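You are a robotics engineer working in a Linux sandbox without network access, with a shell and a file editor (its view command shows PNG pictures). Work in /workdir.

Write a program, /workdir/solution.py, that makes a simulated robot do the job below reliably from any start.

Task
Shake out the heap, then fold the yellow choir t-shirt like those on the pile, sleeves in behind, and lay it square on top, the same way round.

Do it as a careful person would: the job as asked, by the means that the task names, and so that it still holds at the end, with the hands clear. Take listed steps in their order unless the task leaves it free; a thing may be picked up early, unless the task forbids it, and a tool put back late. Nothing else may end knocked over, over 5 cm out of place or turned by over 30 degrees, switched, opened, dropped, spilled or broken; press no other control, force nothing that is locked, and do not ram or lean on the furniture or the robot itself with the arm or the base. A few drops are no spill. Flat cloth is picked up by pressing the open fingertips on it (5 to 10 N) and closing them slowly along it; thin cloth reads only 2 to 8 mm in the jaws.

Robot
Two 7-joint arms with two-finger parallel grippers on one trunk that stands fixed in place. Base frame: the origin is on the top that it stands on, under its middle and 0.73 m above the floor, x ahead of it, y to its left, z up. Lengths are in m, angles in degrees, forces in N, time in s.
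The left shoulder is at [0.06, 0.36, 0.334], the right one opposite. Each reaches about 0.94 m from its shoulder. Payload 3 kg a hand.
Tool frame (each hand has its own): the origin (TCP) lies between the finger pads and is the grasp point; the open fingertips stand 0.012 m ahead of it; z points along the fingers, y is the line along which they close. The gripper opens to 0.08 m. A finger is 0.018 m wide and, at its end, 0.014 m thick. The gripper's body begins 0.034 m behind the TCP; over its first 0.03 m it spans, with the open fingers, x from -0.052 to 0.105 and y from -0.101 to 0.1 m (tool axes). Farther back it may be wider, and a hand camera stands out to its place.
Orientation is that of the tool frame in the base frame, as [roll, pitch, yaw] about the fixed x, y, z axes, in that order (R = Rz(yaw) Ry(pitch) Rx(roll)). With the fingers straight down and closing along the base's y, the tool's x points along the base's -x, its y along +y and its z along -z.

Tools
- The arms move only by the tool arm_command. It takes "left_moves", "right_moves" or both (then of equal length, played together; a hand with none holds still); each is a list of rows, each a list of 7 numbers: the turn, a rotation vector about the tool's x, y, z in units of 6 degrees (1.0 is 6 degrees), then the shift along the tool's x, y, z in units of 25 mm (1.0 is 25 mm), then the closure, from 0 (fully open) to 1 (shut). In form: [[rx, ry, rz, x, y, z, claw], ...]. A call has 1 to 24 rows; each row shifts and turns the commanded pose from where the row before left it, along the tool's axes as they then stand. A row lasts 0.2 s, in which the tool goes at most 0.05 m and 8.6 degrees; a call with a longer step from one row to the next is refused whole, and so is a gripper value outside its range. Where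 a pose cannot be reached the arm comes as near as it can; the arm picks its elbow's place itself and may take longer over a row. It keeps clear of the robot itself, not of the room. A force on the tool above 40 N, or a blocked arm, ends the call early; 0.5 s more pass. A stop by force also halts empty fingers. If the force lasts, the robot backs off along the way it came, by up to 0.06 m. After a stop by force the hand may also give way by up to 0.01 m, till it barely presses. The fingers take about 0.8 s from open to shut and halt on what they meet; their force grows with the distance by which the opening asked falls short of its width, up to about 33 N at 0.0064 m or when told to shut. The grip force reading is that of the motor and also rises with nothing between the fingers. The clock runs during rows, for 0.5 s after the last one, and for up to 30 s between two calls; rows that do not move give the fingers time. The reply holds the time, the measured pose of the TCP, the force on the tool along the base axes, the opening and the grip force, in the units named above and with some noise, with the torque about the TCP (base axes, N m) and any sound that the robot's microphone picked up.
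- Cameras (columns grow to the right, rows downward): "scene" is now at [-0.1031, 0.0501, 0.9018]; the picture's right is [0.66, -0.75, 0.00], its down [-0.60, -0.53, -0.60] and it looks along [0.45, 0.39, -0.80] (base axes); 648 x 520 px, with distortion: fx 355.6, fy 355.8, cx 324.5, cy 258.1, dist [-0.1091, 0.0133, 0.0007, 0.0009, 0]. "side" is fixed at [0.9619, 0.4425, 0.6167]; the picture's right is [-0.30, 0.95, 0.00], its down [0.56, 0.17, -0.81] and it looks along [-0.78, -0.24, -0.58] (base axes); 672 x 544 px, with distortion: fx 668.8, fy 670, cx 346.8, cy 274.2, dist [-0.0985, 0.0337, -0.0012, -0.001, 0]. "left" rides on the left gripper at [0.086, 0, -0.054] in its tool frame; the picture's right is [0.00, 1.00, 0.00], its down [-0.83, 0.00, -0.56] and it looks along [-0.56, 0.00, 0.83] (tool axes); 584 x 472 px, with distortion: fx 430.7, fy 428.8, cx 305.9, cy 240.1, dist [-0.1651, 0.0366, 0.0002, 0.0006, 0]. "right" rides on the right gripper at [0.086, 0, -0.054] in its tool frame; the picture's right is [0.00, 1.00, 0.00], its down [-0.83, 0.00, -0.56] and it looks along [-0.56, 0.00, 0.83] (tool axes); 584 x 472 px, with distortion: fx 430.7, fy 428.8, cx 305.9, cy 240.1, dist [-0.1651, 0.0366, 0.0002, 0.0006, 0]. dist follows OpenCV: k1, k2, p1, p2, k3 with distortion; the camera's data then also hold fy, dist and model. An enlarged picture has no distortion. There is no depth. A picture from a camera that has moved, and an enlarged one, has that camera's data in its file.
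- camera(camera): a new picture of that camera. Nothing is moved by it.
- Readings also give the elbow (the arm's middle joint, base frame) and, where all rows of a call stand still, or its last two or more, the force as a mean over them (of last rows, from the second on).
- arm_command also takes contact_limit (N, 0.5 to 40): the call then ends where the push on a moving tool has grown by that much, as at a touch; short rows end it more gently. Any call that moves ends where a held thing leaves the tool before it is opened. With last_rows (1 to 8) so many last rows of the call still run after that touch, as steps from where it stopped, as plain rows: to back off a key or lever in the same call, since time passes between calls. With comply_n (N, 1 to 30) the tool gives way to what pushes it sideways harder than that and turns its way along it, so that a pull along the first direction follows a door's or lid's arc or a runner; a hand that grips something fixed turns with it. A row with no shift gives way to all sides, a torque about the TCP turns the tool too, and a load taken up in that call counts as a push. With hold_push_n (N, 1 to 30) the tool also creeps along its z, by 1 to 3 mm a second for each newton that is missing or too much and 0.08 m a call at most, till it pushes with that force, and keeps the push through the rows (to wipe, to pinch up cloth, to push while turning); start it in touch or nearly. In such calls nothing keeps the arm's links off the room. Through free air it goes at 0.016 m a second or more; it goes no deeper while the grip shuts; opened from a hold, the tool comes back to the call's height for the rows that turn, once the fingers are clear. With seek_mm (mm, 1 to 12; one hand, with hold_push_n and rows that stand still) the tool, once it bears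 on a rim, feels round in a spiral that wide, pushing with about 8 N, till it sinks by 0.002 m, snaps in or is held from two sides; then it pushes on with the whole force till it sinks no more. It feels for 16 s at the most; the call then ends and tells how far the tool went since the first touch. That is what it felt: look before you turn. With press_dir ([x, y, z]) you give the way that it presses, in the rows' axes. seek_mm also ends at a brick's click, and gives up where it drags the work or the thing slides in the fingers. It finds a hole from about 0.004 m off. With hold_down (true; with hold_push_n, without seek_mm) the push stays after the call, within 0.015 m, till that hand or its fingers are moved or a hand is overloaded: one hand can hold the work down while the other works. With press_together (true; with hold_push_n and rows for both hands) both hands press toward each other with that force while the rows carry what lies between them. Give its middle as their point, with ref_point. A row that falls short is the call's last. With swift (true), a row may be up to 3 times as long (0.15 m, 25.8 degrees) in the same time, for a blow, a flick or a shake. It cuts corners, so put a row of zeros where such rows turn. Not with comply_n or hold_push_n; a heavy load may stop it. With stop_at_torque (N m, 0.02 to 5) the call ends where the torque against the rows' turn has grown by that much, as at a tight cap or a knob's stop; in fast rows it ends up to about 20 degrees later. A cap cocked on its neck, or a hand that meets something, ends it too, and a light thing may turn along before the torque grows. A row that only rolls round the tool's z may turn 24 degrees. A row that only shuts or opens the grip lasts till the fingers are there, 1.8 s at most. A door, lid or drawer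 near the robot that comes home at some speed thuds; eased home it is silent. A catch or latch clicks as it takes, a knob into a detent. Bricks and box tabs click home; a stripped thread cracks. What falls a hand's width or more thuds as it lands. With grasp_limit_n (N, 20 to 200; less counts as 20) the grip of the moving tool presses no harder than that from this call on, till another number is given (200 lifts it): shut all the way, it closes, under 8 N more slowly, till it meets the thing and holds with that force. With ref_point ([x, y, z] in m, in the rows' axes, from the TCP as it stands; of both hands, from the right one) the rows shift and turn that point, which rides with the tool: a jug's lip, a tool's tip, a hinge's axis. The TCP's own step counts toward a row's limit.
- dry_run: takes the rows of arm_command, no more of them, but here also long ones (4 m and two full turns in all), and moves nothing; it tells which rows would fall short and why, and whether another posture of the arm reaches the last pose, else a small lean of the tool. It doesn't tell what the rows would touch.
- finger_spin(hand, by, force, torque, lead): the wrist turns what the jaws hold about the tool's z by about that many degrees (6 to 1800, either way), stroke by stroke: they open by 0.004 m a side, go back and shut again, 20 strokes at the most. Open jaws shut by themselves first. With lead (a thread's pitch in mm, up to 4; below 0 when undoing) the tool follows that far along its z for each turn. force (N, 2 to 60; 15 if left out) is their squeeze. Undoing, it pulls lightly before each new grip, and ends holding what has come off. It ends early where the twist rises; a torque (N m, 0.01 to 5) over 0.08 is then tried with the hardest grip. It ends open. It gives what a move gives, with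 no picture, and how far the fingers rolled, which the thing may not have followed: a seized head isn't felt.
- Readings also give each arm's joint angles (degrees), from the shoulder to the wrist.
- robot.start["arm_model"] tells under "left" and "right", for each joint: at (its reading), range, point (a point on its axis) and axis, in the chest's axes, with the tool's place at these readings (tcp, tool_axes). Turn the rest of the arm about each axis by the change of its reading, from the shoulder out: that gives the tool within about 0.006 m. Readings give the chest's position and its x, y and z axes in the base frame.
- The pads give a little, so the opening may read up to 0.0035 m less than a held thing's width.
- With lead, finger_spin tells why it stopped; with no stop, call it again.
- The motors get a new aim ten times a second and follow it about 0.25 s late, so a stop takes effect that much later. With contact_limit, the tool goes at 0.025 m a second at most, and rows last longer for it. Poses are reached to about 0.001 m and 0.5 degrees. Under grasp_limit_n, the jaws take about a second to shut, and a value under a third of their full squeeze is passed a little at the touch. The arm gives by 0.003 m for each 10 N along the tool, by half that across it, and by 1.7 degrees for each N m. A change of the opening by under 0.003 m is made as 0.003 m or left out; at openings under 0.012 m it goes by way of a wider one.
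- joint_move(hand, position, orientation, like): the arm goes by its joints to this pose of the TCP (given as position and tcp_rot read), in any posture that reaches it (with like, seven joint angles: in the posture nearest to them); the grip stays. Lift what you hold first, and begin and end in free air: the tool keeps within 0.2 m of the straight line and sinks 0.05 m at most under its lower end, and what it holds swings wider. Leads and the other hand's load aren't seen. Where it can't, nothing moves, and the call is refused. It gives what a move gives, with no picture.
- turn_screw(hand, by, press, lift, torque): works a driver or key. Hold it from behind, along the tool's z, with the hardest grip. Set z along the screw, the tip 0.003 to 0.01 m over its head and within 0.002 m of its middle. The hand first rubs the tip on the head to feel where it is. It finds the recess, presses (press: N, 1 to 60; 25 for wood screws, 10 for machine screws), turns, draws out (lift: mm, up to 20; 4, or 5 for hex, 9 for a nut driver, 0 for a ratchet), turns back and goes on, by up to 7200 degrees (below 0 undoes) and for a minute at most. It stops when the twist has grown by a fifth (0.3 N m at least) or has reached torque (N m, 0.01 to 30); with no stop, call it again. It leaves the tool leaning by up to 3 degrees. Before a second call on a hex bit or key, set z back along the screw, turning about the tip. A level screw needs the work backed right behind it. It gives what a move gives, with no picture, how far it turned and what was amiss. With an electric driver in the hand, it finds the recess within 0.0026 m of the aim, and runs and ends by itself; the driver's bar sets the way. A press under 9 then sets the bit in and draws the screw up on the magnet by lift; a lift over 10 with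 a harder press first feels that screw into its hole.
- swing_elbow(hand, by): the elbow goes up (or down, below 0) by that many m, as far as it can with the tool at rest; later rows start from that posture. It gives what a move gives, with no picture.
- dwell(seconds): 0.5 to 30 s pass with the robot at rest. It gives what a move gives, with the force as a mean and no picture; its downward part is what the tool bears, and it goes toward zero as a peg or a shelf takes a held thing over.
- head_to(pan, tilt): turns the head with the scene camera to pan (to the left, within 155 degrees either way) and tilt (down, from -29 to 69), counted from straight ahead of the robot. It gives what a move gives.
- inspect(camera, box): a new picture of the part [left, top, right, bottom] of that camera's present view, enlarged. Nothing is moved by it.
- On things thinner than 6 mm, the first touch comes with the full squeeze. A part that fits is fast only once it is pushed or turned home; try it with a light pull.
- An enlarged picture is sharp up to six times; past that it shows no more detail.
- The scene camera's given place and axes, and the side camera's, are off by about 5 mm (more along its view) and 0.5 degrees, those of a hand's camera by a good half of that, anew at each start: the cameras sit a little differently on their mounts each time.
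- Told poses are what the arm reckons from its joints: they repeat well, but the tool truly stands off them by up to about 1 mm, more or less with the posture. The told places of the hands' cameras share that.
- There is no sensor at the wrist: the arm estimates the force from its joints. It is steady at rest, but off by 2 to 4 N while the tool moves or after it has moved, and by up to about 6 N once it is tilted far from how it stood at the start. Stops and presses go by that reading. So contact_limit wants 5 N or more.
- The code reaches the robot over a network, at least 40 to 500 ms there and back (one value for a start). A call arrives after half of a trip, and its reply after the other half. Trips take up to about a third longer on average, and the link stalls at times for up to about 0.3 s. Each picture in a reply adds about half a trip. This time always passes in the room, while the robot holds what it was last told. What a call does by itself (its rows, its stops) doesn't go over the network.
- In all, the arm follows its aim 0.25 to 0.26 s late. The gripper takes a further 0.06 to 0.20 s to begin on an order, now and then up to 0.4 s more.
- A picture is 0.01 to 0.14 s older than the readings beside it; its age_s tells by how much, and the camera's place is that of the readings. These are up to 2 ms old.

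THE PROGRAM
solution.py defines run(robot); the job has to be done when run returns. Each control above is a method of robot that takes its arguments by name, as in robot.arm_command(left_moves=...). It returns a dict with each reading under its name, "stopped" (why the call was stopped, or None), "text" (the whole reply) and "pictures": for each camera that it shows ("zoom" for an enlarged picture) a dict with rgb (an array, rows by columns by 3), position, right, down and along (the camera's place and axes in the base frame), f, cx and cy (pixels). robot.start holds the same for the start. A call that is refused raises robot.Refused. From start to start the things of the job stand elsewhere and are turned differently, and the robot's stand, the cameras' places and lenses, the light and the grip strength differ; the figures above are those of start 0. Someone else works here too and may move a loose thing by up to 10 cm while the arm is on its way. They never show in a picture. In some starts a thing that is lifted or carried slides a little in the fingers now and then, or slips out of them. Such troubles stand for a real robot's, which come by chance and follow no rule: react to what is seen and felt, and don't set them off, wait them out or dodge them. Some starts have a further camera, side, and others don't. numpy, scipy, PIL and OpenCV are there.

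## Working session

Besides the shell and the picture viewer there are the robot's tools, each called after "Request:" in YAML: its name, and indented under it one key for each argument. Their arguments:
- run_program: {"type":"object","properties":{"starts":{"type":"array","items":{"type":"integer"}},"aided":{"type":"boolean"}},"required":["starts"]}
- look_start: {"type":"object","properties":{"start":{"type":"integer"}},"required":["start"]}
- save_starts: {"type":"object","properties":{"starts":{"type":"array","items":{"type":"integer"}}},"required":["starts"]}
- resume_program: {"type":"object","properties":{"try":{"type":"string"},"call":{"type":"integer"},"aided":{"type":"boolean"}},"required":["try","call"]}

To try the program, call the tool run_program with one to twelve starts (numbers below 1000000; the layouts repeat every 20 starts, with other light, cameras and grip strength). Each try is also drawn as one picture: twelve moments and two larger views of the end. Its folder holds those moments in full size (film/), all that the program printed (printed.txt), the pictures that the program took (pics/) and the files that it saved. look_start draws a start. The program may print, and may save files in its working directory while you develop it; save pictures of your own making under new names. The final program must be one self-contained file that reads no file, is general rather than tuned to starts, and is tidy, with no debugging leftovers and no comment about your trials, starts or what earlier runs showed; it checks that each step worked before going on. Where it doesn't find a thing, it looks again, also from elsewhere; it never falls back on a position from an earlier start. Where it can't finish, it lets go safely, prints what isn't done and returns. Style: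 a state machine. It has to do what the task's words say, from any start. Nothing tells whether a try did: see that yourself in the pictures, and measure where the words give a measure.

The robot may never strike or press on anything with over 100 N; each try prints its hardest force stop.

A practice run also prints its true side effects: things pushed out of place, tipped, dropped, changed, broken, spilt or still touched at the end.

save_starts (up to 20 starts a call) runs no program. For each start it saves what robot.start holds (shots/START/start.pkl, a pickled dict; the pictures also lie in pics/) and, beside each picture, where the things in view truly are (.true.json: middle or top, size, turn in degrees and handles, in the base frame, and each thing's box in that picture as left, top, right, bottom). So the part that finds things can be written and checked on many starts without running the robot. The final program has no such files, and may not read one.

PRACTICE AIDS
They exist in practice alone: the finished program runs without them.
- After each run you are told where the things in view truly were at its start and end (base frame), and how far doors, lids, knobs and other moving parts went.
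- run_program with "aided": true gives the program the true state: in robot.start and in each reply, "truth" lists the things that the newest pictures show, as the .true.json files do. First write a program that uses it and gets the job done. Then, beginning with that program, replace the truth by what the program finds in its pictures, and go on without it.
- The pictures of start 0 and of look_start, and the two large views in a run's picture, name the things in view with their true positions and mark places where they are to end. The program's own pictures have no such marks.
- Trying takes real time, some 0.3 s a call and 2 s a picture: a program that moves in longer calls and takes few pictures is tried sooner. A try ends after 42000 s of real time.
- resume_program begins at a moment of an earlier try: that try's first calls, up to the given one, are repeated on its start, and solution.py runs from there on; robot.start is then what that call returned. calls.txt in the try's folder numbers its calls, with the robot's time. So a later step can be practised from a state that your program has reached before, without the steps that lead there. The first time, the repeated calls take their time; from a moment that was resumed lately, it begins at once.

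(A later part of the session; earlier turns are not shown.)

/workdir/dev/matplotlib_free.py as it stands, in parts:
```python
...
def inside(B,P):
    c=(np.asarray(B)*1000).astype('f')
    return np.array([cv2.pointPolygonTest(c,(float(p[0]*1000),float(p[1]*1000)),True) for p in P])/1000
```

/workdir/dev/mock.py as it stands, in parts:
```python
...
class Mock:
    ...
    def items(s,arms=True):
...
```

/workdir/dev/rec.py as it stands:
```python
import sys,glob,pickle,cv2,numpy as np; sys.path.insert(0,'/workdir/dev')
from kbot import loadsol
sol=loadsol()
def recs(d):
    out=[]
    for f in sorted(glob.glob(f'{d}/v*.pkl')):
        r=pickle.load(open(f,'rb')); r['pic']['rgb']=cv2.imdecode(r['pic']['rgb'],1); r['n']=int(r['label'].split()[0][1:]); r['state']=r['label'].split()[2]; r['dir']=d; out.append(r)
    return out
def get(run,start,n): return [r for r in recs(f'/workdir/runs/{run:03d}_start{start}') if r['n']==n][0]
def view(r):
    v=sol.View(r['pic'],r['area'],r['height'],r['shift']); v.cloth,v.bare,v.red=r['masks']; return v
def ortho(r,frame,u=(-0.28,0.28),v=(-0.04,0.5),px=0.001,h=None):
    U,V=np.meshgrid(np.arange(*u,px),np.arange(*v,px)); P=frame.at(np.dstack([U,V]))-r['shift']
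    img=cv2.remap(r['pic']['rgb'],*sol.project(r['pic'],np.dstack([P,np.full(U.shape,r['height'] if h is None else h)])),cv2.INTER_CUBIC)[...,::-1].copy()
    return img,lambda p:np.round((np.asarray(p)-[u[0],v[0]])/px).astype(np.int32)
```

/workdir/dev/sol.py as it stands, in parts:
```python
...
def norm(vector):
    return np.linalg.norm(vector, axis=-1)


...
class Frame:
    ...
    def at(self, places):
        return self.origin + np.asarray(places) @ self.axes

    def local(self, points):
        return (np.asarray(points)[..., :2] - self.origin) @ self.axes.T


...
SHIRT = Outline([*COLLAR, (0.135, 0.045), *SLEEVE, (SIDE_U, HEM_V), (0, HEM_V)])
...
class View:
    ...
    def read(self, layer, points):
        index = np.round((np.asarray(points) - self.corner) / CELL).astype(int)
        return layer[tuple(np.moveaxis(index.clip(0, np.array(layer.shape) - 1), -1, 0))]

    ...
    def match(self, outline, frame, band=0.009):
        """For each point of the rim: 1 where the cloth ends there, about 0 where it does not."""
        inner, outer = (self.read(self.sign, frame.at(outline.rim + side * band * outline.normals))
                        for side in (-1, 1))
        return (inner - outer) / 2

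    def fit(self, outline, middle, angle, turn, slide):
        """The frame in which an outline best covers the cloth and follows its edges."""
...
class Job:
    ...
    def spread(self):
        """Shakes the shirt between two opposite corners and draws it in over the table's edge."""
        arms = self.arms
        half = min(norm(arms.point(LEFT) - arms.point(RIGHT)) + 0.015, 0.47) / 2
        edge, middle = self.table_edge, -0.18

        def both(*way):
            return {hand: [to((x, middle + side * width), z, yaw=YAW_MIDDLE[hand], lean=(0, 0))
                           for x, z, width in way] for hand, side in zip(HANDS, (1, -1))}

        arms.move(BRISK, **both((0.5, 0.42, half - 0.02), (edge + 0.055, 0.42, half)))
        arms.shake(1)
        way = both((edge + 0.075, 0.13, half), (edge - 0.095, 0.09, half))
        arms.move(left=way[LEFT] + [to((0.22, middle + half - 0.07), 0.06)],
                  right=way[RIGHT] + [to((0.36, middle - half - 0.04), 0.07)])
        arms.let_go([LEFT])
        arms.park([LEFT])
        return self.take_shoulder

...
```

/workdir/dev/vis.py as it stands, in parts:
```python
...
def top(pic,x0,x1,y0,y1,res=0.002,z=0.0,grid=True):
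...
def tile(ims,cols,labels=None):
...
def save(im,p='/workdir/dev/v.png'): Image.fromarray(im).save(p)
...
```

```bash
cd /workdir; cat > dev/tops3.py <<'E'
import sys; sys.path.insert(0,'/workdir/dev')
from rec import *
from vis import top,tile,save
import copy,time
S=sol
def part(keep,ins,mid=0.05):
    o=copy.copy(S.SHIRT); k=keep(*o.rim.T); o.rim,o.normals=o.rim[k],o.normals[k]; o.inside=o.inside[ins(*o.inside.T)]; o.middle=np.array([0,mid]); return o
VAR={'up':part(lambda u,v:v<0.2,lambda u,v:v<0.2),
     'yoke':part(lambda u,v:(v<0.2)&(abs(u)<0.135),lambda u,v:(v<0.2)&(abs(u)<0.135))}
res=0.0026; px=lambda p:(int((0.14-p[1])/res),int((0.62-p[0])/res))
ims=[];labs=[]
for d in sorted(glob.glob('/workdir/runs/013_*'))+sorted(glob.glob('/workdir/runs/018_*')):
    for r in recs(d):
        if r['state'] in ('take_shoulder','assess') and r['area'][0][0]==0.06 and r['truth']:
            v=view(r)
            if v.area<0.04: continue
            im=top(r['pic'],0.08,0.62,-0.53,0.14,res=res,z=0.003,grid=False); out=f"{d[-11:]:>12s} {r['n']:3d} {r['state'][-8:]:8s} a{v.area*1000:3.0f}"
            for (k,o),col in zip(VAR.items(),((0,255,255),(255,0,0))):
                t=time.time(); g=v.fit(o,v.points[v.cloth].mean(0),0,180,0.22); m=v.match(o,g,0.012); u=o.rim[:,0]
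                neck=g.local(r['truth']['neck'])
                out+=f" | {k} neck{np.round(neck*1000).astype(int).tolist()!s:12s} {'OK ' if S.norm(neck-(0,0.02))<0.045 else 'bad'} a{g.angle:4.0f} m {m[(u>0.05)&(u<0.125)].mean():.2f} {m[abs(u)<0.05].mean():.2f} {m[(u<-0.05)&(u>-0.125)].mean():.2f} t{time.time()-t:.1f}"
                for p in g.at(o.rim): cv2.circle(im,px(p-r['shift']),1,col,-1)
            cv2.putText(im,'N',(px(r['truth']['neck'])[0]-4,px(r['truth']['neck'])[1]+4),0,0.4,(255,0,255),1)
            print(out); ims.append(im); labs.append(d[-11:].replace('_start','/')[-6:]+' '+str(r['n']))
save(tile(ims[:42],7,labs[:42]),'/workdir/dev/va.png'); save(tile(ims[42:],7,labs[42:]),'/workdir/dev/vb.png')
E
python dev/tops3.py
```

```text
 /013_start0  37 shoulder a 93 | up neck[-7, 15]     OK  a-127 m 1.00 1.00 1.00 t0.1 | yoke neck[-1, 15]     OK  a-126 m 1.00 1.00 1.00 t0.1
 /013_start0  49 assess   a118 | up neck[-207, 89]   bad a-148 m 1.00 0.10 0.00 t0.1 | yoke neck[-2, 1]      OK  a -75 m 1.00 1.00 1.00 t0.1
 /013_start0  63 assess   a138 | up neck[-212, 72]   bad a-140 m 1.00 0.10 0.00 t0.1 | yoke neck[-6, 14]     OK  a -74 m 1.00 1.00 1.00 t0.1
 /013_start0  77 assess   a129 | up neck[0, 17]      OK  a -82 m 1.00 1.00 1.00 t0.1 | yoke neck[-2, 16]     OK  a -82 m 1.00 1.00 1.00 t0.1
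 /013_start0  98 shoulder a 86 | up neck[-8, 10]     OK  a-112 m 1.00 1.00 1.00 t0.1 | yoke neck[-1, 10]     OK  a-108 m 1.00 1.00 1.00 t0.1
 /013_start0 110 assess   a127 | up neck[-7, -1]     OK  a -72 m 1.00 1.00 1.00 t0.1 | yoke neck[-7, -1]     OK  a -71 m 1.00 1.00 1.00 t0.1
 /013_start1  37 shoulder a 78 | up neck[206, 116]   bad a  54 m 1.00 0.10 0.00 t0.1 | yoke neck[-244, 81]   bad a-126 m 0.67 1.00 0.67 t0.1
 /013_start1  59 shoulder a 83 | up neck[-6, 13]     OK  a-118 m 1.00 1.00 1.00 t0.1 | yoke neck[-1, 13]     OK  a-116 m 1.00 1.00 1.00 t0.1
 /013_start1  71 assess   a 91 | up neck[-4, 11]     OK  a -72 m 1.00 1.00 1.00 t0.1 | yoke neck[-6, 10]     OK  a -73 m 1.00 1.00 1.00 t0.1
 /013_start1  92 shoulder a 82 | up neck[-10, -6]    OK  a-128 m 0.00 0.10 1.00 t0.1 | yoke neck[17, 21]     OK  a-112 m 0.94 0.80 0.67 t0.1
 013_start10  37 shoulder a 70 | up neck[145, 135]   bad a-140 m 0.44 0.00 0.89 t0.1 | yoke neck[106, 48]    bad a 167 m 1.00 1.00 1.00 t0.1
 013_start10  60 shoulder a 87 | up neck[-4, 12]     OK  a-127 m 1.00 1.00 1.00 t0.1 | yoke neck[-1, 14]     OK  a-124 m 1.00 1.00 1.00 t0.1
 013_start10  72 assess   a116 | up neck[-182, 53]   bad a-136 m 1.00 0.10 0.00 t0.1 | yoke neck[-20, -6]    OK  a -77 m 1.00 1.00 1.00 t0.1
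 013_start10  86 assess   a112 | up neck[-10, 18]    OK  a -83 m 1.00 1.00 1.00 t0.1 | yoke neck[-9, 16]     OK  a -82 m 1.00 1.00 1.00 t0.1
 013_start10 107 shoulder a 71 | up neck[153, 195]   bad a  54 m 1.00 0.10 0.11 t0.1 | yoke neck[-99, 25]    bad a-117 m 0.89 0.90 0.89 t0.1
 /013_start3  37 shoulder a 97 | up neck[19, 167]    bad a 151 m 0.50 0.10 1.00 t0.1 | yoke neck[-9, 191]    bad a-176 m 0.89 0.90 0.33 t0.1
 /013_start3  62 shoulder a 80 | up neck[153, 178]   bad a  52 m 1.00 0.10 0.00 t0.1 | yoke neck[-120, 39]   bad a-117 m 0.78 0.95 0.89 t0.1
 /013_start3  84 shoulder a 99 | up neck[0, 202]     bad a 164 m 0.61 0.80 0.11 t0.1 | yoke neck[69, 194]    bad a-179 m 0.56 0.90 1.00 t0.1
 /013_start3 107 shoulder a 97 | up neck[-7, 13]     OK  a-119 m 1.00 1.00 1.00 t0.1 | yoke neck[-1, 14]     OK  a-118 m 1.00 1.00 1.00 t0.1
 /013_start3 119 assess   a130 | up neck[-15, -5]    OK  a -78 m 1.00 1.00 1.00 t0.1 | yoke neck[-14, -5]    OK  a -77 m 1.00 1.00 1.00 t0.1
 /013_start5  37 shoulder a 74 | up neck[-223, 180]  bad a-153 m 0.67 0.85 1.00 t0.1 | yoke neck[-223, 185]  bad a-154 m 0.56 0.90 1.00 t0.1
 /013_start5  59 shoulder a 98 | up neck[-155, -5]   bad a  30 m 1.00 0.70 0.17 t0.1 | yoke neck[-197, 21]   bad a  22 m 1.00 0.90 0.33 t0.1
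 /013_start5  81 shoulder a 92 | up neck[-8, 18]     OK  a-124 m 1.00 1.00 1.00 t0.1 | yoke neck[1, 18]      OK  a-120 m 1.00 1.00 1.00 t0.1
 /013_start5  93 assess   a112 | up neck[-179, 40]   bad a-140 m 0.89 0.00 0.00 t0.1 | yoke neck[-12, -11]   OK  a -82 m 1.00 1.00 1.00 t0.1
 /013_start8  37 shoulder a100 | up neck[10, 23]     OK  a 166 m 0.94 0.95 0.94 t0.1 | yoke neck[-2, 19]     OK  a 164 m 1.00 1.00 1.00 t0.1
 /013_start8  60 shoulder a 73 | up neck[-165, 75]   bad a-156 m 0.22 0.10 1.00 t0.1 | yoke neck[-104, 23]   bad a-129 m 0.89 1.00 0.89 t0.1
 /013_start8  83 shoulder a 64 | up neck[140, 52]    bad a  48 m 0.72 0.80 0.33 t0.1 | yoke neck[113, 34]    bad a  40 m 1.00 0.70 0.44 t0.1
 /013_start8 105 shoulder a 80 | up neck[153, 198]   bad a-140 m 0.56 0.20 1.00 t0.1 | yoke neck[122, 46]    bad a 160 m 0.94 0.80 0.83 t0.1
 /013_start8 127 shoulder a 92 | up neck[-6, 19]     OK  a 156 m 0.94 1.00 1.00 t0.1 | yoke neck[-10, 19]    OK  a 156 m 0.89 1.00 1.00 t0.1
 018_start13  37 shoulder a 95 | up neck[118, 255]   bad a  48 m 1.00 0.10 0.00 t0.1 | yoke neck[-4, 22]     OK  a-101 m 1.00 1.00 1.00 t0.1
 018_start13  62 shoulder a 87 | up neck[-162, 0]    bad a  33 m 0.78 0.90 0.50 t0.1 | yoke neck[245, 119]   bad a 178 m 0.50 0.90 0.44 t0.1
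 018_start13  84 shoulder a 93 | up neck[-4, 20]     OK  a-123 m 1.00 1.00 1.00 t0.1 | yoke neck[1, 20]      OK  a-122 m 1.00 1.00 1.00 t0.1
 018_start13  97 assess   a117 | up neck[-195, 73]   bad a-146 m 1.00 0.00 0.00 t0.1 | yoke neck[-5, 16]     OK  a -77 m 1.00 1.00 0.94 t0.1
 018_start13 118 shoulder a 86 | up neck[203, 131]   bad a  52 m 0.89 0.05 0.00 t0.1 | yoke neck[-254, 153]  bad a-146 m 0.44 1.00 1.00 t0.1
 018_start13 131 assess   a123 | up neck[-202, 74]   bad a-134 m 1.00 0.10 0.00 t0.1 | yoke neck[3, 18]      OK  a -70 m 1.00 1.00 1.00 t0.1
 018_start13 152 shoulder a 86 | up neck[184, 137]   bad a  49 m 0.89 0.00 0.00 t0.1 | yoke neck[-232, 169]  bad a-158 m 0.56 0.85 1.00 t0.1
 018_start13 165 assess   a126 | up neck[-205, 75]   bad a-144 m 0.72 0.35 0.00 t0.1 | yoke neck[-1, 19]     OK  a -80 m 1.00 1.00 1.00 t0.1
 018_start13 179 assess   a133 | up neck[-2, 22]     OK  a -82 m 1.00 1.00 1.00 t0.1 | yoke neck[2, 21]      OK  a -82 m 1.00 1.00 1.00 t0.1
 018_start18  37 shoulder a 89 | up neck[-2, 13]     OK  a-124 m 1.00 1.00 1.00 t0.1 | yoke neck[4, 13]      OK  a-122 m 1.00 1.00 1.00 t0.1
 018_start18  50 assess   a119 | up neck[-192, 60]   bad a-151 m 1.00 0.10 0.00 t0.1 | yoke neck[3, 15]      OK  a -86 m 1.00 1.00 1.00 t0.1
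 018_start18  64 assess   a126 | up neck[-1, 17]     OK  a -84 m 1.00 1.00 1.00 t0.1 | yoke neck[3, 16]      OK  a -84 m 1.00 1.00 1.00 t0.1
 018_start18  78 assess   a123 | up neck[-166, -19]  bad a-137 m 1.00 0.05 0.00 t0.1 | yoke neck[6, 14]      OK  a -86 m 0.89 1.00 1.00 t0.1
 018_start18  99 shoulder a 89 | up neck[-1, 7]      OK  a-116 m 1.00 1.00 1.00 t0.1 | yoke neck[6, 9]       OK  a-114 m 1.00 1.00 1.00 t0.1
 018_start18 112 assess   a113 | up neck[7, 12]      OK  a -80 m 1.00 1.00 1.00 t0.1 | yoke neck[4, 12]      OK  a -82 m 1.00 1.00 1.00 t0.1
 018_start18 133 shoulder a 82 | up neck[-4, 13]     OK  a-115 m 0.83 0.95 1.00 t0.1 | yoke neck[1, 10]      OK  a-116 m 1.00 1.00 1.00 t0.1
 018_start18 146 assess   a123 | up neck[-198, 61]   bad a-148 m 1.00 0.10 0.00 t0.1 | yoke neck[3, 12]      OK  a -82 m 1.00 1.00 1.00 t0.1
 018_start18 167 shoulder a 85 | up neck[202, 132]   bad a  46 m 0.89 0.05 0.00 t0.1 | yoke neck[-257, 137]  bad a-148 m 0.72 0.95 0.89 t0.1
 018_start18 180 assess   a 62 | up neck[175, 29]    bad a  24 m 0.22 0.60 1.00 t0.1 | yoke neck[154, -14]   bad a  13 m 0.17 1.00 1.00 t0.1
 018_start18 201 shoulder a 93 | up neck[9, -2]      OK  a-122 m 1.00 0.50 1.00 t0.1 | yoke neck[-94, 22]    bad a-148 m 1.00 1.00 1.00 t0.1
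 018_start19  37 shoulder a 87 | up neck[-2, 16]     OK  a-120 m 1.00 1.00 1.00 t0.1 | yoke neck[3, 13]      OK  a-120 m 1.00 1.00 1.00 t0.1
 018_start19  50 assess   a119 | up neck[4, 15]      OK  a -62 m 1.00 1.00 1.00 t0.1 | yoke neck[1, 16]      OK  a -62 m 1.00 1.00 1.00 t0.1
 018_start19  71 shoulder a 94 | up neck[-6, 9]      OK  a-120 m 1.00 1.00 1.00 t0.1 | yoke neck[1, 11]      OK  a-118 m 1.00 1.00 1.00 t0.1
 018_start19  84 assess   a124 | up neck[-1, 11]     OK  a -83 m 1.00 1.00 1.00 t0.1 | yoke neck[2, 11]      OK  a -82 m 1.00 1.00 1.00 t0.1
 018_start19  98 assess   a133 | up neck[8, 15]      OK  a -79 m 1.00 1.00 1.00 t0.1 | yoke neck[4, 14]      OK  a -79 m 1.00 1.00 1.00 t0.1
 018_start19 112 assess   a122 | up neck[8, 14]      OK  a -84 m 1.00 1.00 1.00 t0.1 | yoke neck[4, 14]      OK  a -84 m 1.00 1.00 1.00 t0.1
 018_start19 126 assess   a123 | up neck[8, 13]      OK  a -83 m 1.00 1.00 1.00 t0.1 | yoke neck[4, 14]      OK  a -82 m 1.00 1.00 1.00 t0.1
 018_start19 158 shoulder a 82 | up neck[258, 133]   bad a  51 m 1.00 0.00 0.00 t0.1 | yoke neck[267, 56]    bad a  28 m 0.61 0.90 0.39 t0.1
 018_start19 171 assess   a102 | up neck[3, 5]       OK  a-132 m 1.00 1.00 1.00 t0.1 | yoke neck[0, 5]       OK  a-132 m 1.00 1.00 1.00 t0.1
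 018_start19 193 shoulder a 91 | up neck[4, 13]      OK  a 163 m 1.00 1.00 1.00 t0.1 | yoke neck[3, 13]      OK  a 164 m 1.00 1.00 1.00 t0.1
 018_start19 215 shoulder a 90 | up neck[-5, 11]     OK  a-128 m 1.00 1.00 1.00 t0.1 | yoke neck[2, 11]      OK  a-126 m 1.00 1.00 1.00 t0.1
 018_start19 228 assess   a120 | up neck[-202, 61]   bad a-149 m 1.00 0.05 0.00 t0.1 | yoke neck[0, 12]      OK  a -82 m 1.00 1.00 1.00 t0.1
 /018_start2  37 shoulder a 91 | up neck[1, 15]      OK  a-101 m 1.00 1.00 1.00 t0.1 | yoke neck[1, 15]      OK  a-101 m 1.00 1.00 1.00 t0.1
 /018_start2  50 assess   a 90 | up neck[-3, 15]     OK  a -97 m 1.00 1.00 0.94 t0.1 | yoke neck[-3, 15]     OK  a -98 m 1.00 1.00 0.94 t0.1
 /018_start2  82 shoulder a 71 | up neck[154, 178]   bad a  47 m 0.83 0.10 0.00 t0.1 | yoke neck[-126, 43]   bad a-129 m 0.83 0.75 0.83 t0.1
 /018_start2  95 assess   a 46 | up neck[12, 95]     bad a -20 m 0.00 0.35 1.00 t0.1 | yoke neck[-2, 19]     OK  a -82 m 0.94 1.00 0.94 t0.1
 /018_start2 157 shoulder a 80 | up neck[231, 136]   bad a  44 m 0.50 0.70 0.17 t0.1 | yoke neck[241, 91]    bad a  33 m 0.72 0.80 0.50 t0.1
 /018_start2 170 assess   a 92 | up neck[-16, -3]    OK  a -25 m 1.00 0.25 1.00 t0.1 | yoke neck[100, 31]    bad a   8 m 1.00 0.95 0.67 t0.1
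 /018_start2 191 shoulder a 81 | up neck[-186, 108]  bad a-168 m 0.00 0.00 0.83 t0.1 | yoke neck[-100, 27]   bad a-129 m 0.56 1.00 1.00 t0.1
 /018_start2 204 assess   a 85 | up neck[159, 105]   bad a -26 m 1.00 0.40 1.00 t0.1 | yoke neck[162, 118]   bad a -22 m 0.94 0.60 1.00 t0.1
 /018_start4  40 shoulder a 83 | up neck[-3, 17]     OK  a -94 m 1.00 1.00 1.00 t0.1 | yoke neck[-103, 36]   bad a-113 m 0.78 0.85 1.00 t0.1
 /018_start4  53 assess   a 84 | up neck[-3, 18]     OK  a -98 m 1.00 1.00 0.89 t0.1 | yoke neck[-5, 16]     OK  a -98 m 1.00 1.00 0.94 t0.1
 /018_start4  74 shoulder a 62 | up neck[-109, 40]   bad a -99 m 1.00 0.80 1.00 t0.1 | yoke neck[-106, 40]   bad a -98 m 0.94 0.75 1.00 t0.1
 /018_start4  87 assess   a 52 | up neck[-198, 127]  bad a-157 m 0.00 0.85 0.89 t0.1 | yoke neck[-110, 40]   bad a-127 m 1.00 0.70 1.00 t0.1
 /018_start4 123 shoulder a 93 | up neck[-1, 11]     OK  a-112 m 1.00 1.00 1.00 t0.1 | yoke neck[-113, 39]   bad a-136 m 1.00 0.90 0.89 t0.1
 /018_start4 136 assess   a124 | up neck[-198, 57]   bad a-142 m 1.00 0.10 0.00 t0.1 | yoke neck[12, 8]      OK  a -72 m 1.00 0.60 1.00 t0.1
 /018_start4 150 assess   a130 | up neck[-195, 23]   bad a-141 m 1.00 0.10 0.00 t0.1 | yoke neck[14, 11]     OK  a -78 m 1.00 1.00 0.89 t0.1
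 /018_start7  37 shoulder a 62 | up neck[-64, 126]   bad a-174 m 1.00 0.70 0.00 t0.1 | yoke neck[-9, 30]     OK  a-112 m 1.00 0.90 0.89 t0.1
 /018_start7  50 assess   a 92 | up neck[-143, 195]  bad a 141 m 1.00 0.55 0.56 t0.1 | yoke neck[-4, 25]     OK  a-113 m 1.00 1.00 1.00 t0.1
 /018_start7  71 shoulder a 99 | up neck[50, 191]    bad a 152 m 0.83 0.10 1.00 t0.1 | yoke neck[38, 221]    bad a 174 m 0.56 0.90 0.56 t0.1
 /018_start7  93 shoulder a 83 | up neck[-5, 16]     OK  a-119 m 1.00 1.00 1.00 t0.1 | yoke neck[1, 16]      OK  a-116 m 1.00 1.00 1.00 t0.1
 /018_start7 106 assess   a 84 | up neck[-6, 15]     OK  a -76 m 1.00 1.00 1.00 t0.1 | yoke neck[0, 15]      OK  a -74 m 1.00 1.00 1.00 t0.1
 /018_start7 138 shoulder a 42 | up neck[11, 173]    bad a-160 m 0.78 0.25 -0.06 t0.1 | yoke neck[-53, 58]    bad a -79 m 1.00 1.00 0.44 t0.1
 /018_start7 160 shoulder a112 | up neck[105, 263]   bad a 150 m 0.89 0.10 1.00 t0.1 | yoke neck[0, 15]      OK  a  18 m 1.00 0.90 0.50 t0.1
 /018_start7 182 shoulder a 43 | up neck[-158, 142]  bad a-163 m 0.00 0.00 0.67 t0.1 | yoke neck[-129, 53]   bad a-122 m 0.61 1.00 0.00 t0.1
 /018_start7 230 shoulder a 93 | up neck[26, 154]    bad a 152 m 0.67 0.10 1.00 t0.1 | yoke neck[24, 179]    bad a 176 m 0.67 0.90 0.67 t0.1
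```

```bash
cd /workdir; cat > dev/tops3.py <<'E'
import sys; sys.path.insert(0,'/workdir/dev')
from rec import *
import copy,time
S=sol
def part(keep,ins,mid=0.05):
    o=copy.copy(S.SHIRT); k=keep(*o.rim.T); o.rim,o.normals=o.rim[k],o.normals[k]; o.inside=o.inside[ins(*o.inside.T)]; o.middle=np.array([0,mid]); return o
Y=part(lambda u,v:(v<0.2)&(abs(u)<0.135),lambda u,v:(v<0.2)&(abs(u)<0.135))
for d in sorted(glob.glob('/workdir/runs/013_*'))+sorted(glob.glob('/workdir/runs/018_*')):
    for r in recs(d):
        if r['state'] in ('take_shoulder','assess') and r['area'][0][0]==0.06 and r['truth']:
            v=view(r)
            if v.area<0.04: continue
            out=f"{d.split('/')[-1].replace('_start','/'):>6s} {r['n']:3d} {r['state'][-8:][:2]} a{v.area*1000:3.0f}"
            c=v.points[v.cloth].mean(0); f=v.fit(S.SHIRT,c,0,180,0.12)
            for g in (v.fit(Y,f.at(Y.middle),f.angle,10,0.03),v.fit(Y,c,0,180,0.22)):
                neck=g.local(r['truth']['neck']); ok=S.norm(neck-(0,0.02))<0.045
                sl=[v.match(S.SHIRT,g,0.012)[(s*S.SHIRT.rim[:,0]>0.14)&(S.SHIRT.rim[:,1]<0.2)].mean() for s in (1,-1)]
                out+=f" | {'OK ' if ok else '---'} a{g.angle:4.0f} m {v.match(Y,g,0.012).mean():.2f} {v.match(Y,g,0.006).mean():.2f} {v.match(Y,g,0.004).mean():.2f} in {v.read(v.cloth,g.at(Y.inside)).mean():.2f} sl {sl[0]:.1f} {sl[1]:.1f}"
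            print(out)
E
python dev/tops3.py
```

```text
 013/0  37 sh a 93 | OK  a-125 m 1.00 1.00 0.98 in 0.99 sl 0.5 0.6 | OK  a-126 m 1.00 1.00 0.97 in 0.99 sl 0.5 0.6
 013/0  49 as a118 | OK  a -75 m 0.97 0.95 0.82 in 0.99 sl 0.4 0.0 | OK  a -75 m 0.97 0.95 0.88 in 0.98 sl 0.3 0.0
 013/0  63 as a138 | OK  a -74 m 1.00 1.00 1.00 in 1.00 sl 0.2 0.5 | OK  a -74 m 1.00 1.00 0.90 in 1.00 sl 0.2 0.5
 013/0  77 as a129 | OK  a -82 m 1.00 1.00 0.87 in 1.00 sl 0.0 0.9 | OK  a -82 m 1.00 1.00 0.87 in 1.00 sl 0.0 0.9
 013/0  98 sh a 86 | OK  a-108 m 1.00 1.00 0.88 in 0.98 sl 0.0 0.1 | OK  a-108 m 1.00 1.00 0.87 in 0.98 sl 0.0 0.1
 013/0 110 as a127 | OK  a -71 m 1.00 1.00 0.90 in 1.00 sl 0.0 0.9 | OK  a -71 m 1.00 1.00 0.78 in 1.00 sl 0.0 0.9
 013/1  37 sh a 78 | --- a -41 m 0.37 0.27 0.23 in 0.49 sl 0.3 -0.0 | --- a-126 m 0.77 0.52 0.38 in 0.98 sl -0.1 0.0
 013/1  59 sh a 83 | OK  a-116 m 1.00 0.95 0.93 in 0.94 sl 0.5 0.2 | OK  a-116 m 1.00 0.98 0.93 in 0.93 sl 0.5 0.2
 013/1  71 as a 91 | OK  a -73 m 1.00 1.00 0.98 in 1.00 sl 0.0 0.7 | OK  a -73 m 1.00 1.00 0.98 in 1.00 sl 0.0 0.8
 013/1  92 sh a 82 | --- a-176 m 0.90 0.63 0.47 in 0.94 sl -0.1 -0.0 | OK  a-112 m 0.82 0.63 0.53 in 0.96 sl 0.0 0.2
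013/10  37 sh a 70 | OK  a 148 m 0.72 0.68 0.52 in 0.74 sl 0.0 0.7 | --- a 167 m 1.00 0.75 0.58 in 0.96 sl -0.1 0.1
013/10  60 sh a 87 | OK  a-124 m 1.00 1.00 0.83 in 0.99 sl 0.2 0.6 | OK  a-124 m 1.00 0.98 0.83 in 0.99 sl 0.2 0.6
013/10  72 as a116 | OK  a -77 m 1.00 1.00 0.95 in 1.00 sl 0.0 0.6 | OK  a -77 m 1.00 0.98 0.85 in 1.00 sl 0.0 0.6
013/10  86 as a112 | OK  a -82 m 1.00 0.98 0.90 in 1.00 sl 0.0 0.8 | OK  a -82 m 1.00 0.98 0.88 in 1.00 sl 0.0 0.8
013/10 107 sh a 71 | OK  a-104 m 0.85 0.72 0.67 in 0.80 sl 0.6 0.0 | --- a-117 m 0.87 0.63 0.45 in 0.96 sl 0.0 0.1
 013/3  37 sh a 97 | --- a  14 m -0.03 0.00 -0.02 in 0.69 sl 0.2 0.1 | --- a-176 m 0.70 0.43 0.37 in 1.00 sl -0.1 0.0
 013/3  62 sh a 80 | --- a  60 m 0.02 0.03 0.02 in 0.40 sl -0.1 0.1 | --- a-117 m 0.82 0.63 0.45 in 0.98 sl 0.1 -0.0
 013/3  84 sh a 99 | --- a 122 m 0.02 0.05 0.03 in 0.70 sl -0.1 -0.1 | --- a-179 m 0.78 0.55 0.53 in 0.94 sl 0.2 -0.0
 013/3 107 sh a 97 | OK  a-118 m 1.00 1.00 0.85 in 0.99 sl 0.3 0.5 | OK  a-118 m 1.00 1.00 0.87 in 0.99 sl 0.3 0.5
 013/3 119 as a130 | OK  a -77 m 1.00 1.00 0.88 in 1.00 sl 0.1 0.7 | OK  a -77 m 1.00 1.00 0.88 in 1.00 sl 0.0 0.7
 013/5  37 sh a 74 | --- a-120 m 0.87 0.70 0.57 in 0.94 sl 0.2 0.2 | --- a-154 m 0.80 0.63 0.53 in 0.94 sl 0.1 0.4
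 013/5  59 sh a 98 | OK  a  66 m 0.18 0.12 0.10 in 0.77 sl -0.1 0.0 | --- a  22 m 0.73 0.52 0.45 in 1.00 sl 0.4 0.0
 013/5  81 sh a 92 | OK  a-120 m 1.00 1.00 0.90 in 0.99 sl 0.4 0.3 | OK  a-120 m 1.00 1.00 0.93 in 0.99 sl 0.3 0.3
 013/5  93 as a112 | OK  a -82 m 1.00 0.95 0.87 in 1.00 sl 0.2 0.1 | OK  a -82 m 1.00 0.97 0.87 in 1.00 sl 0.2 0.0
 013/8  37 sh a100 | OK  a 164 m 1.00 0.97 0.83 in 0.99 sl 0.1 0.7 | OK  a 164 m 1.00 0.95 0.82 in 0.99 sl 0.1 0.6
 013/8  60 sh a 73 | --- a -34 m 0.07 0.05 0.05 in 0.25 sl 0.1 0.0 | --- a-129 m 0.87 0.68 0.55 in 0.90 sl -0.1 0.1
 013/8  83 sh a 64 | --- a 144 m 0.43 0.38 0.38 in 0.62 sl -0.0 0.0 | --- a  40 m 0.70 0.58 0.48 in 0.88 sl 0.1 0.1
 013/8 105 sh a 80 | --- a  82 m 0.02 0.05 0.05 in 0.43 sl 0.0 -0.1 | --- a 160 m 0.85 0.60 0.45 in 0.98 sl 0.0 0.0
 013/8 127 sh a 92 | OK  a 156 m 0.95 0.93 0.87 in 0.96 sl -0.1 0.8 | OK  a 156 m 0.95 0.92 0.83 in 0.96 sl -0.1 0.8
018/13  37 sh a 95 | OK  a-101 m 1.00 1.00 0.93 in 1.00 sl 0.1 0.2 | OK  a-101 m 1.00 1.00 0.95 in 1.00 sl 0.1 0.2
018/13  62 sh a 87 | --- a  69 m 0.10 0.07 0.07 in 0.61 sl 0.0 0.0 | --- a 178 m 0.62 0.48 0.37 in 0.99 sl 0.0 -0.0
018/13  84 sh a 93 | OK  a-122 m 1.00 0.97 0.92 in 0.98 sl 0.4 0.4 | OK  a-122 m 1.00 0.98 0.92 in 0.98 sl 0.4 0.4
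018/13  97 as a117 | OK  a -77 m 0.97 0.93 0.80 in 0.94 sl 0.4 0.0 | OK  a -77 m 0.95 0.93 0.90 in 0.92 sl 0.6 0.0
018/13 118 sh a 86 | --- a -41 m 0.40 0.37 0.30 in 0.51 sl 0.2 0.0 | --- a-146 m 0.80 0.72 0.63 in 0.98 sl 0.0 0.1
018/13 131 as a123 | OK  a -70 m 1.00 0.93 0.77 in 1.00 sl 0.1 0.1 | OK  a -70 m 1.00 0.93 0.88 in 1.00 sl 0.0 0.1
018/13 152 sh a 86 | --- a 114 m 0.40 0.40 0.37 in 0.74 sl 0.1 0.2 | --- a-158 m 0.78 0.63 0.57 in 0.98 sl -0.1 0.0
018/13 165 as a126 | OK  a -80 m 1.00 0.98 0.80 in 1.00 sl 0.1 0.3 | OK  a -80 m 1.00 1.00 0.83 in 1.00 sl 0.2 0.4
018/13 179 as a133 | OK  a -82 m 1.00 0.95 0.75 in 1.00 sl 0.1 0.7 | OK  a -82 m 1.00 0.97 0.80 in 1.00 sl 0.1 0.7
018/18  37 sh a 89 | OK  a-122 m 1.00 0.98 0.93 in 0.96 sl 0.6 0.2 | OK  a-122 m 1.00 0.98 0.90 in 0.96 sl 0.6 0.2
018/18  50 as a119 | OK  a -86 m 1.00 0.92 0.82 in 1.00 sl 0.5 0.0 | OK  a -86 m 1.00 0.92 0.83 in 1.00 sl 0.5 0.0
018/18  64 as a126 | OK  a -84 m 1.00 0.98 0.90 in 1.00 sl 0.0 0.7 | OK  a -84 m 1.00 0.95 0.88 in 1.00 sl 0.1 0.6
018/18  78 as a123 | OK  a -86 m 0.93 0.92 0.83 in 0.93 sl 0.0 0.7 | OK  a -86 m 0.93 0.92 0.83 in 0.93 sl 0.0 0.7
018/18  99 sh a 89 | OK  a-114 m 1.00 1.00 0.87 in 1.00 sl 0.3 0.4 | OK  a-114 m 1.00 1.00 0.88 in 1.00 sl 0.3 0.4
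018/18 112 as a113 | OK  a -82 m 0.98 0.95 0.88 in 0.93 sl 0.0 0.9 | OK  a -82 m 1.00 0.95 0.87 in 0.93 sl 0.0 0.8
018/18 133 sh a 82 | OK  a-122 m 0.77 0.53 0.40 in 0.90 sl 0.2 0.1 | OK  a-116 m 1.00 0.95 0.82 in 0.83 sl 0.6 -0.0
018/18 146 as a123 | OK  a -82 m 1.00 0.98 0.90 in 1.00 sl 0.4 0.0 | OK  a -82 m 1.00 1.00 0.88 in 1.00 sl 0.4 0.0
018/18 167 sh a 85 | --- a -37 m 0.47 0.37 0.30 in 0.63 sl 0.1 -0.0 | --- a-148 m 0.80 0.60 0.48 in 0.95 sl 0.1 0.1
018/18 180 as a 62 | --- a -54 m 0.65 0.53 0.47 in 0.68 sl 0.0 -0.1 | --- a  13 m 0.72 0.65 0.50 in 0.74 sl 0.1 0.3
018/18 201 sh a 93 | OK  a-120 m 0.87 0.72 0.60 in 0.99 sl 0.4 0.4 | --- a-148 m 1.00 0.92 0.72 in 1.00 sl 0.1 0.2
018/19  37 sh a 87 | OK  a-120 m 1.00 0.98 0.92 in 0.93 sl 0.9 0.1 | OK  a-120 m 1.00 0.98 0.92 in 0.93 sl 0.9 0.1
018/19  50 as a119 | OK  a -66 m 1.00 0.90 0.75 in 1.00 sl 0.8 -0.1 | OK  a -62 m 0.97 0.93 0.92 in 0.99 sl 0.6 -0.1
018/19  71 sh a 94 | OK  a-118 m 1.00 1.00 0.95 in 0.99 sl 0.2 0.5 | OK  a-118 m 1.00 1.00 0.97 in 0.99 sl 0.2 0.6
018/19  84 as a124 | OK  a -82 m 1.00 0.98 0.97 in 1.00 sl 0.0 0.8 | OK  a -82 m 1.00 0.98 0.97 in 1.00 sl 0.0 0.9
018/19  98 as a133 | OK  a -79 m 1.00 0.98 0.95 in 1.00 sl 0.0 0.9 | OK  a -79 m 1.00 0.98 0.92 in 1.00 sl 0.0 0.9
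018/19 112 as a122 | OK  a -82 m 1.00 0.98 0.92 in 0.94 sl 0.0 0.8 | OK  a -84 m 1.00 0.98 0.95 in 0.94 sl 0.0 0.9
018/19 126 as a123 | OK  a -82 m 1.00 1.00 0.90 in 0.94 sl 0.0 0.9 | OK  a -82 m 1.00 1.00 0.95 in 0.93 sl 0.0 0.9
018/19 158 sh a 82 | --- a-131 m 0.43 0.35 0.23 in 0.88 sl 0.3 0.1 | --- a  28 m 0.60 0.42 0.42 in 1.00 sl 0.4 0.0
018/19 171 as a102 | OK  a-132 m 1.00 0.83 0.68 in 1.00 sl 0.6 0.9 | OK  a-132 m 1.00 0.83 0.67 in 1.00 sl 0.6 0.9
018/19 193 sh a 91 | OK  a 164 m 1.00 0.90 0.75 in 0.95 sl 0.0 0.8 | OK  a 164 m 1.00 0.88 0.73 in 0.95 sl 0.0 0.8
018/19 215 sh a 90 | OK  a-126 m 1.00 1.00 0.88 in 0.99 sl 0.5 0.4 | OK  a-126 m 1.00 1.00 0.90 in 0.99 sl 0.5 0.4
018/19 228 as a120 | OK  a -82 m 0.97 0.97 0.83 in 0.98 sl 0.8 0.0 | OK  a -82 m 0.97 0.93 0.80 in 0.98 sl 0.9 0.0
 018/2  37 sh a 91 | OK  a-101 m 1.00 0.98 0.90 in 0.98 sl 0.2 0.2 | OK  a-101 m 1.00 0.98 0.92 in 0.98 sl 0.1 0.2
 018/2  50 as a 90 | OK  a -98 m 0.97 0.90 0.78 in 0.87 sl 0.8 0.0 | OK  a -98 m 0.95 0.90 0.83 in 0.87 sl 0.8 0.0
 018/2  82 sh a 71 | --- a 118 m 0.22 0.13 0.10 in 0.76 sl 0.1 0.0 | --- a-129 m 0.82 0.55 0.43 in 0.94 sl 0.1 0.1
 018/2  95 as a 46 | --- a  94 m 0.10 0.08 0.08 in 0.13 sl 0.0 0.0 | OK  a -82 m 0.90 0.77 0.67 in 0.68 sl 0.0 0.0
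 018/2 157 sh a 80 | --- a-121 m 0.45 0.38 0.33 in 0.80 sl 0.0 0.1 | --- a  33 m 0.65 0.47 0.28 in 1.00 sl 0.3 -0.1
 018/2 170 as a 92 | OK  a -20 m 0.72 0.68 0.58 in 0.98 sl 0.3 0.3 | --- a   8 m 0.87 0.70 0.58 in 1.00 sl 0.1 -0.1
 018/2 191 sh a 81 | --- a  54 m 0.05 0.03 0.02 in 0.46 sl 0.0 0.0 | --- a-129 m 0.83 0.63 0.52 in 0.95 sl 0.1 0.2
 018/2 204 as a 85 | OK  a -82 m 0.95 0.63 0.43 in 0.98 sl 0.2 0.0 | --- a -22 m 0.82 0.62 0.52 in 0.99 sl -0.1 0.3
 018/4  40 sh a 83 | OK  a -94 m 0.97 0.87 0.75 in 0.85 sl 0.7 0.0 | --- a-113 m 0.88 0.73 0.58 in 0.94 sl 0.1 0.2
 018/4  53 as a 84 | OK  a-100 m 0.93 0.87 0.68 in 0.87 sl 0.8 0.0 | OK  a -98 m 0.95 0.92 0.77 in 0.88 sl 0.7 0.0
 018/4  74 sh a 62 | --- a  59 m 0.10 0.07 0.07 in 0.30 sl -0.2 0.2 | --- a -98 m 0.90 0.70 0.58 in 0.88 sl 0.1 0.1
 018/4  87 as a 52 | --- a-151 m 0.75 0.52 0.42 in 0.76 sl 0.0 0.1 | --- a-127 m 0.90 0.72 0.58 in 0.79 sl 0.1 0.1
 018/4 123 sh a 93 | OK  a-110 m 0.98 0.77 0.67 in 0.96 sl 0.6 0.2 | --- a-136 m 0.93 0.78 0.73 in 0.98 sl 0.0 0.3
 018/4 136 as a124 | OK  a -72 m 0.87 0.68 0.58 in 1.00 sl 0.1 0.7 | OK  a -72 m 0.87 0.70 0.58 in 1.00 sl 0.1 0.7
 018/4 150 as a130 | OK  a -80 m 1.00 0.68 0.45 in 1.00 sl 0.0 0.9 | OK  a -78 m 0.97 0.67 0.48 in 1.00 sl 0.1 0.8
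 018/7  37 sh a 62 | OK  a-112 m 0.93 0.83 0.57 in 0.90 sl 0.1 0.0 | OK  a-112 m 0.93 0.83 0.57 in 0.90 sl 0.1 0.0
 018/7  50 as a 92 | --- a 100 m 0.12 0.10 0.10 in 0.67 sl 0.0 -0.1 | OK  a-113 m 1.00 0.82 0.58 in 1.00 sl 0.1 0.2
 018/7  71 sh a 99 | --- a   9 m 0.07 0.03 0.02 in 0.75 sl -0.1 0.1 | --- a 174 m 0.67 0.42 0.37 in 1.00 sl 0.1 0.1
 018/7  93 sh a 83 | OK  a-116 m 1.00 1.00 0.97 in 0.96 sl 0.1 0.1 | OK  a-116 m 1.00 1.00 0.88 in 0.96 sl 0.1 0.1
 018/7 106 as a 84 | OK  a -74 m 0.98 0.97 0.85 in 0.93 sl 0.0 0.7 | OK  a -74 m 0.97 0.97 0.85 in 0.93 sl 0.0 0.7
 018/7 138 sh a 42 | --- a  81 m 0.02 0.03 0.03 in 0.23 sl 0.0 -0.1 | --- a -79 m 0.80 0.60 0.42 in 0.61 sl 0.0 0.0
 018/7 160 sh a112 | OK  a  19 m 0.75 0.65 0.45 in 1.00 sl 0.1 0.0 | OK  a  18 m 0.80 0.63 0.47 in 1.00 sl 0.1 0.0
 018/7 182 sh a 43 | OK  a -86 m 0.17 0.15 0.15 in 0.38 sl 0.3 -0.1 | --- a-122 m 0.48 0.42 0.35 in 0.60 sl 0.0 0.0
 018/7 230 sh a 93 | --- a 122 m -0.02 -0.02 0.00 in 0.62 sl -0.1 0.1 | --- a 176 m 0.73 0.47 0.33 in 1.00 sl 0.1 0.1
```

```bash
cd /workdir; cat > dev/ink.py <<'E'
import sys; sys.path.insert(0,'/workdir/dev')
from rec import *
from vis import tile,save
import copy
S=sol
def part(keep,ins,mid=0.05):
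    o=copy.copy(S.SHIRT); k=keep(*o.rim.T); o.rim,o.normals=o.rim[k],o.normals[k]; o.inside=o.inside[ins(*o.inside.T)]; o.middle=np.array([0,mid]); return o
Y=part(lambda u,v:(v<0.2)&(abs(u)<0.135),lambda u,v:(v<0.2)&(abs(u)<0.135))
L=[(13,0,49),(13,0,63),(13,0,77),(13,0,110),(13,3,119),(13,10,72),(13,10,86),(13,5,93),(18,13,97),(18,13,131),(18,13,179),(18,18,50),(18,18,64),(18,18,146),(18,19,50),(18,19,98),(18,19,228),(18,4,136),(18,4,150),(18,2,50),(18,7,106)]
ims=[];labs=[]
for run,st,n in L:
    r=get(run,st,n); v=view(r); f=v.fit(S.SHIRT,v.points[v.cloth].mean(0),0,180,0.12); g=v.fit(Y,f.at(Y.middle),f.angle,10,0.03)
    img,px=ortho(r,g,(-0.13,0.13),(0.0,0.24)); img=img[...,::-1].copy()
    F=cv2.GaussianBlur(img.astype(np.float32),(0,0),1.2); R,G,B=cv2.split(F); warm=(G-B)/(R+G+B+2); w=warm/np.median(warm[60:220,40:220])
    m=np.clip((1-w)*500,0,255).astype(np.uint8)
    ims.append(np.vstack([img,np.dstack([m]*3)])); labs.append(f'{run} {st} {n}')
save(tile(ims,7,labs))
E
rm -f dev/v.png; python dev/ink.py
```

```text
(no output)
```

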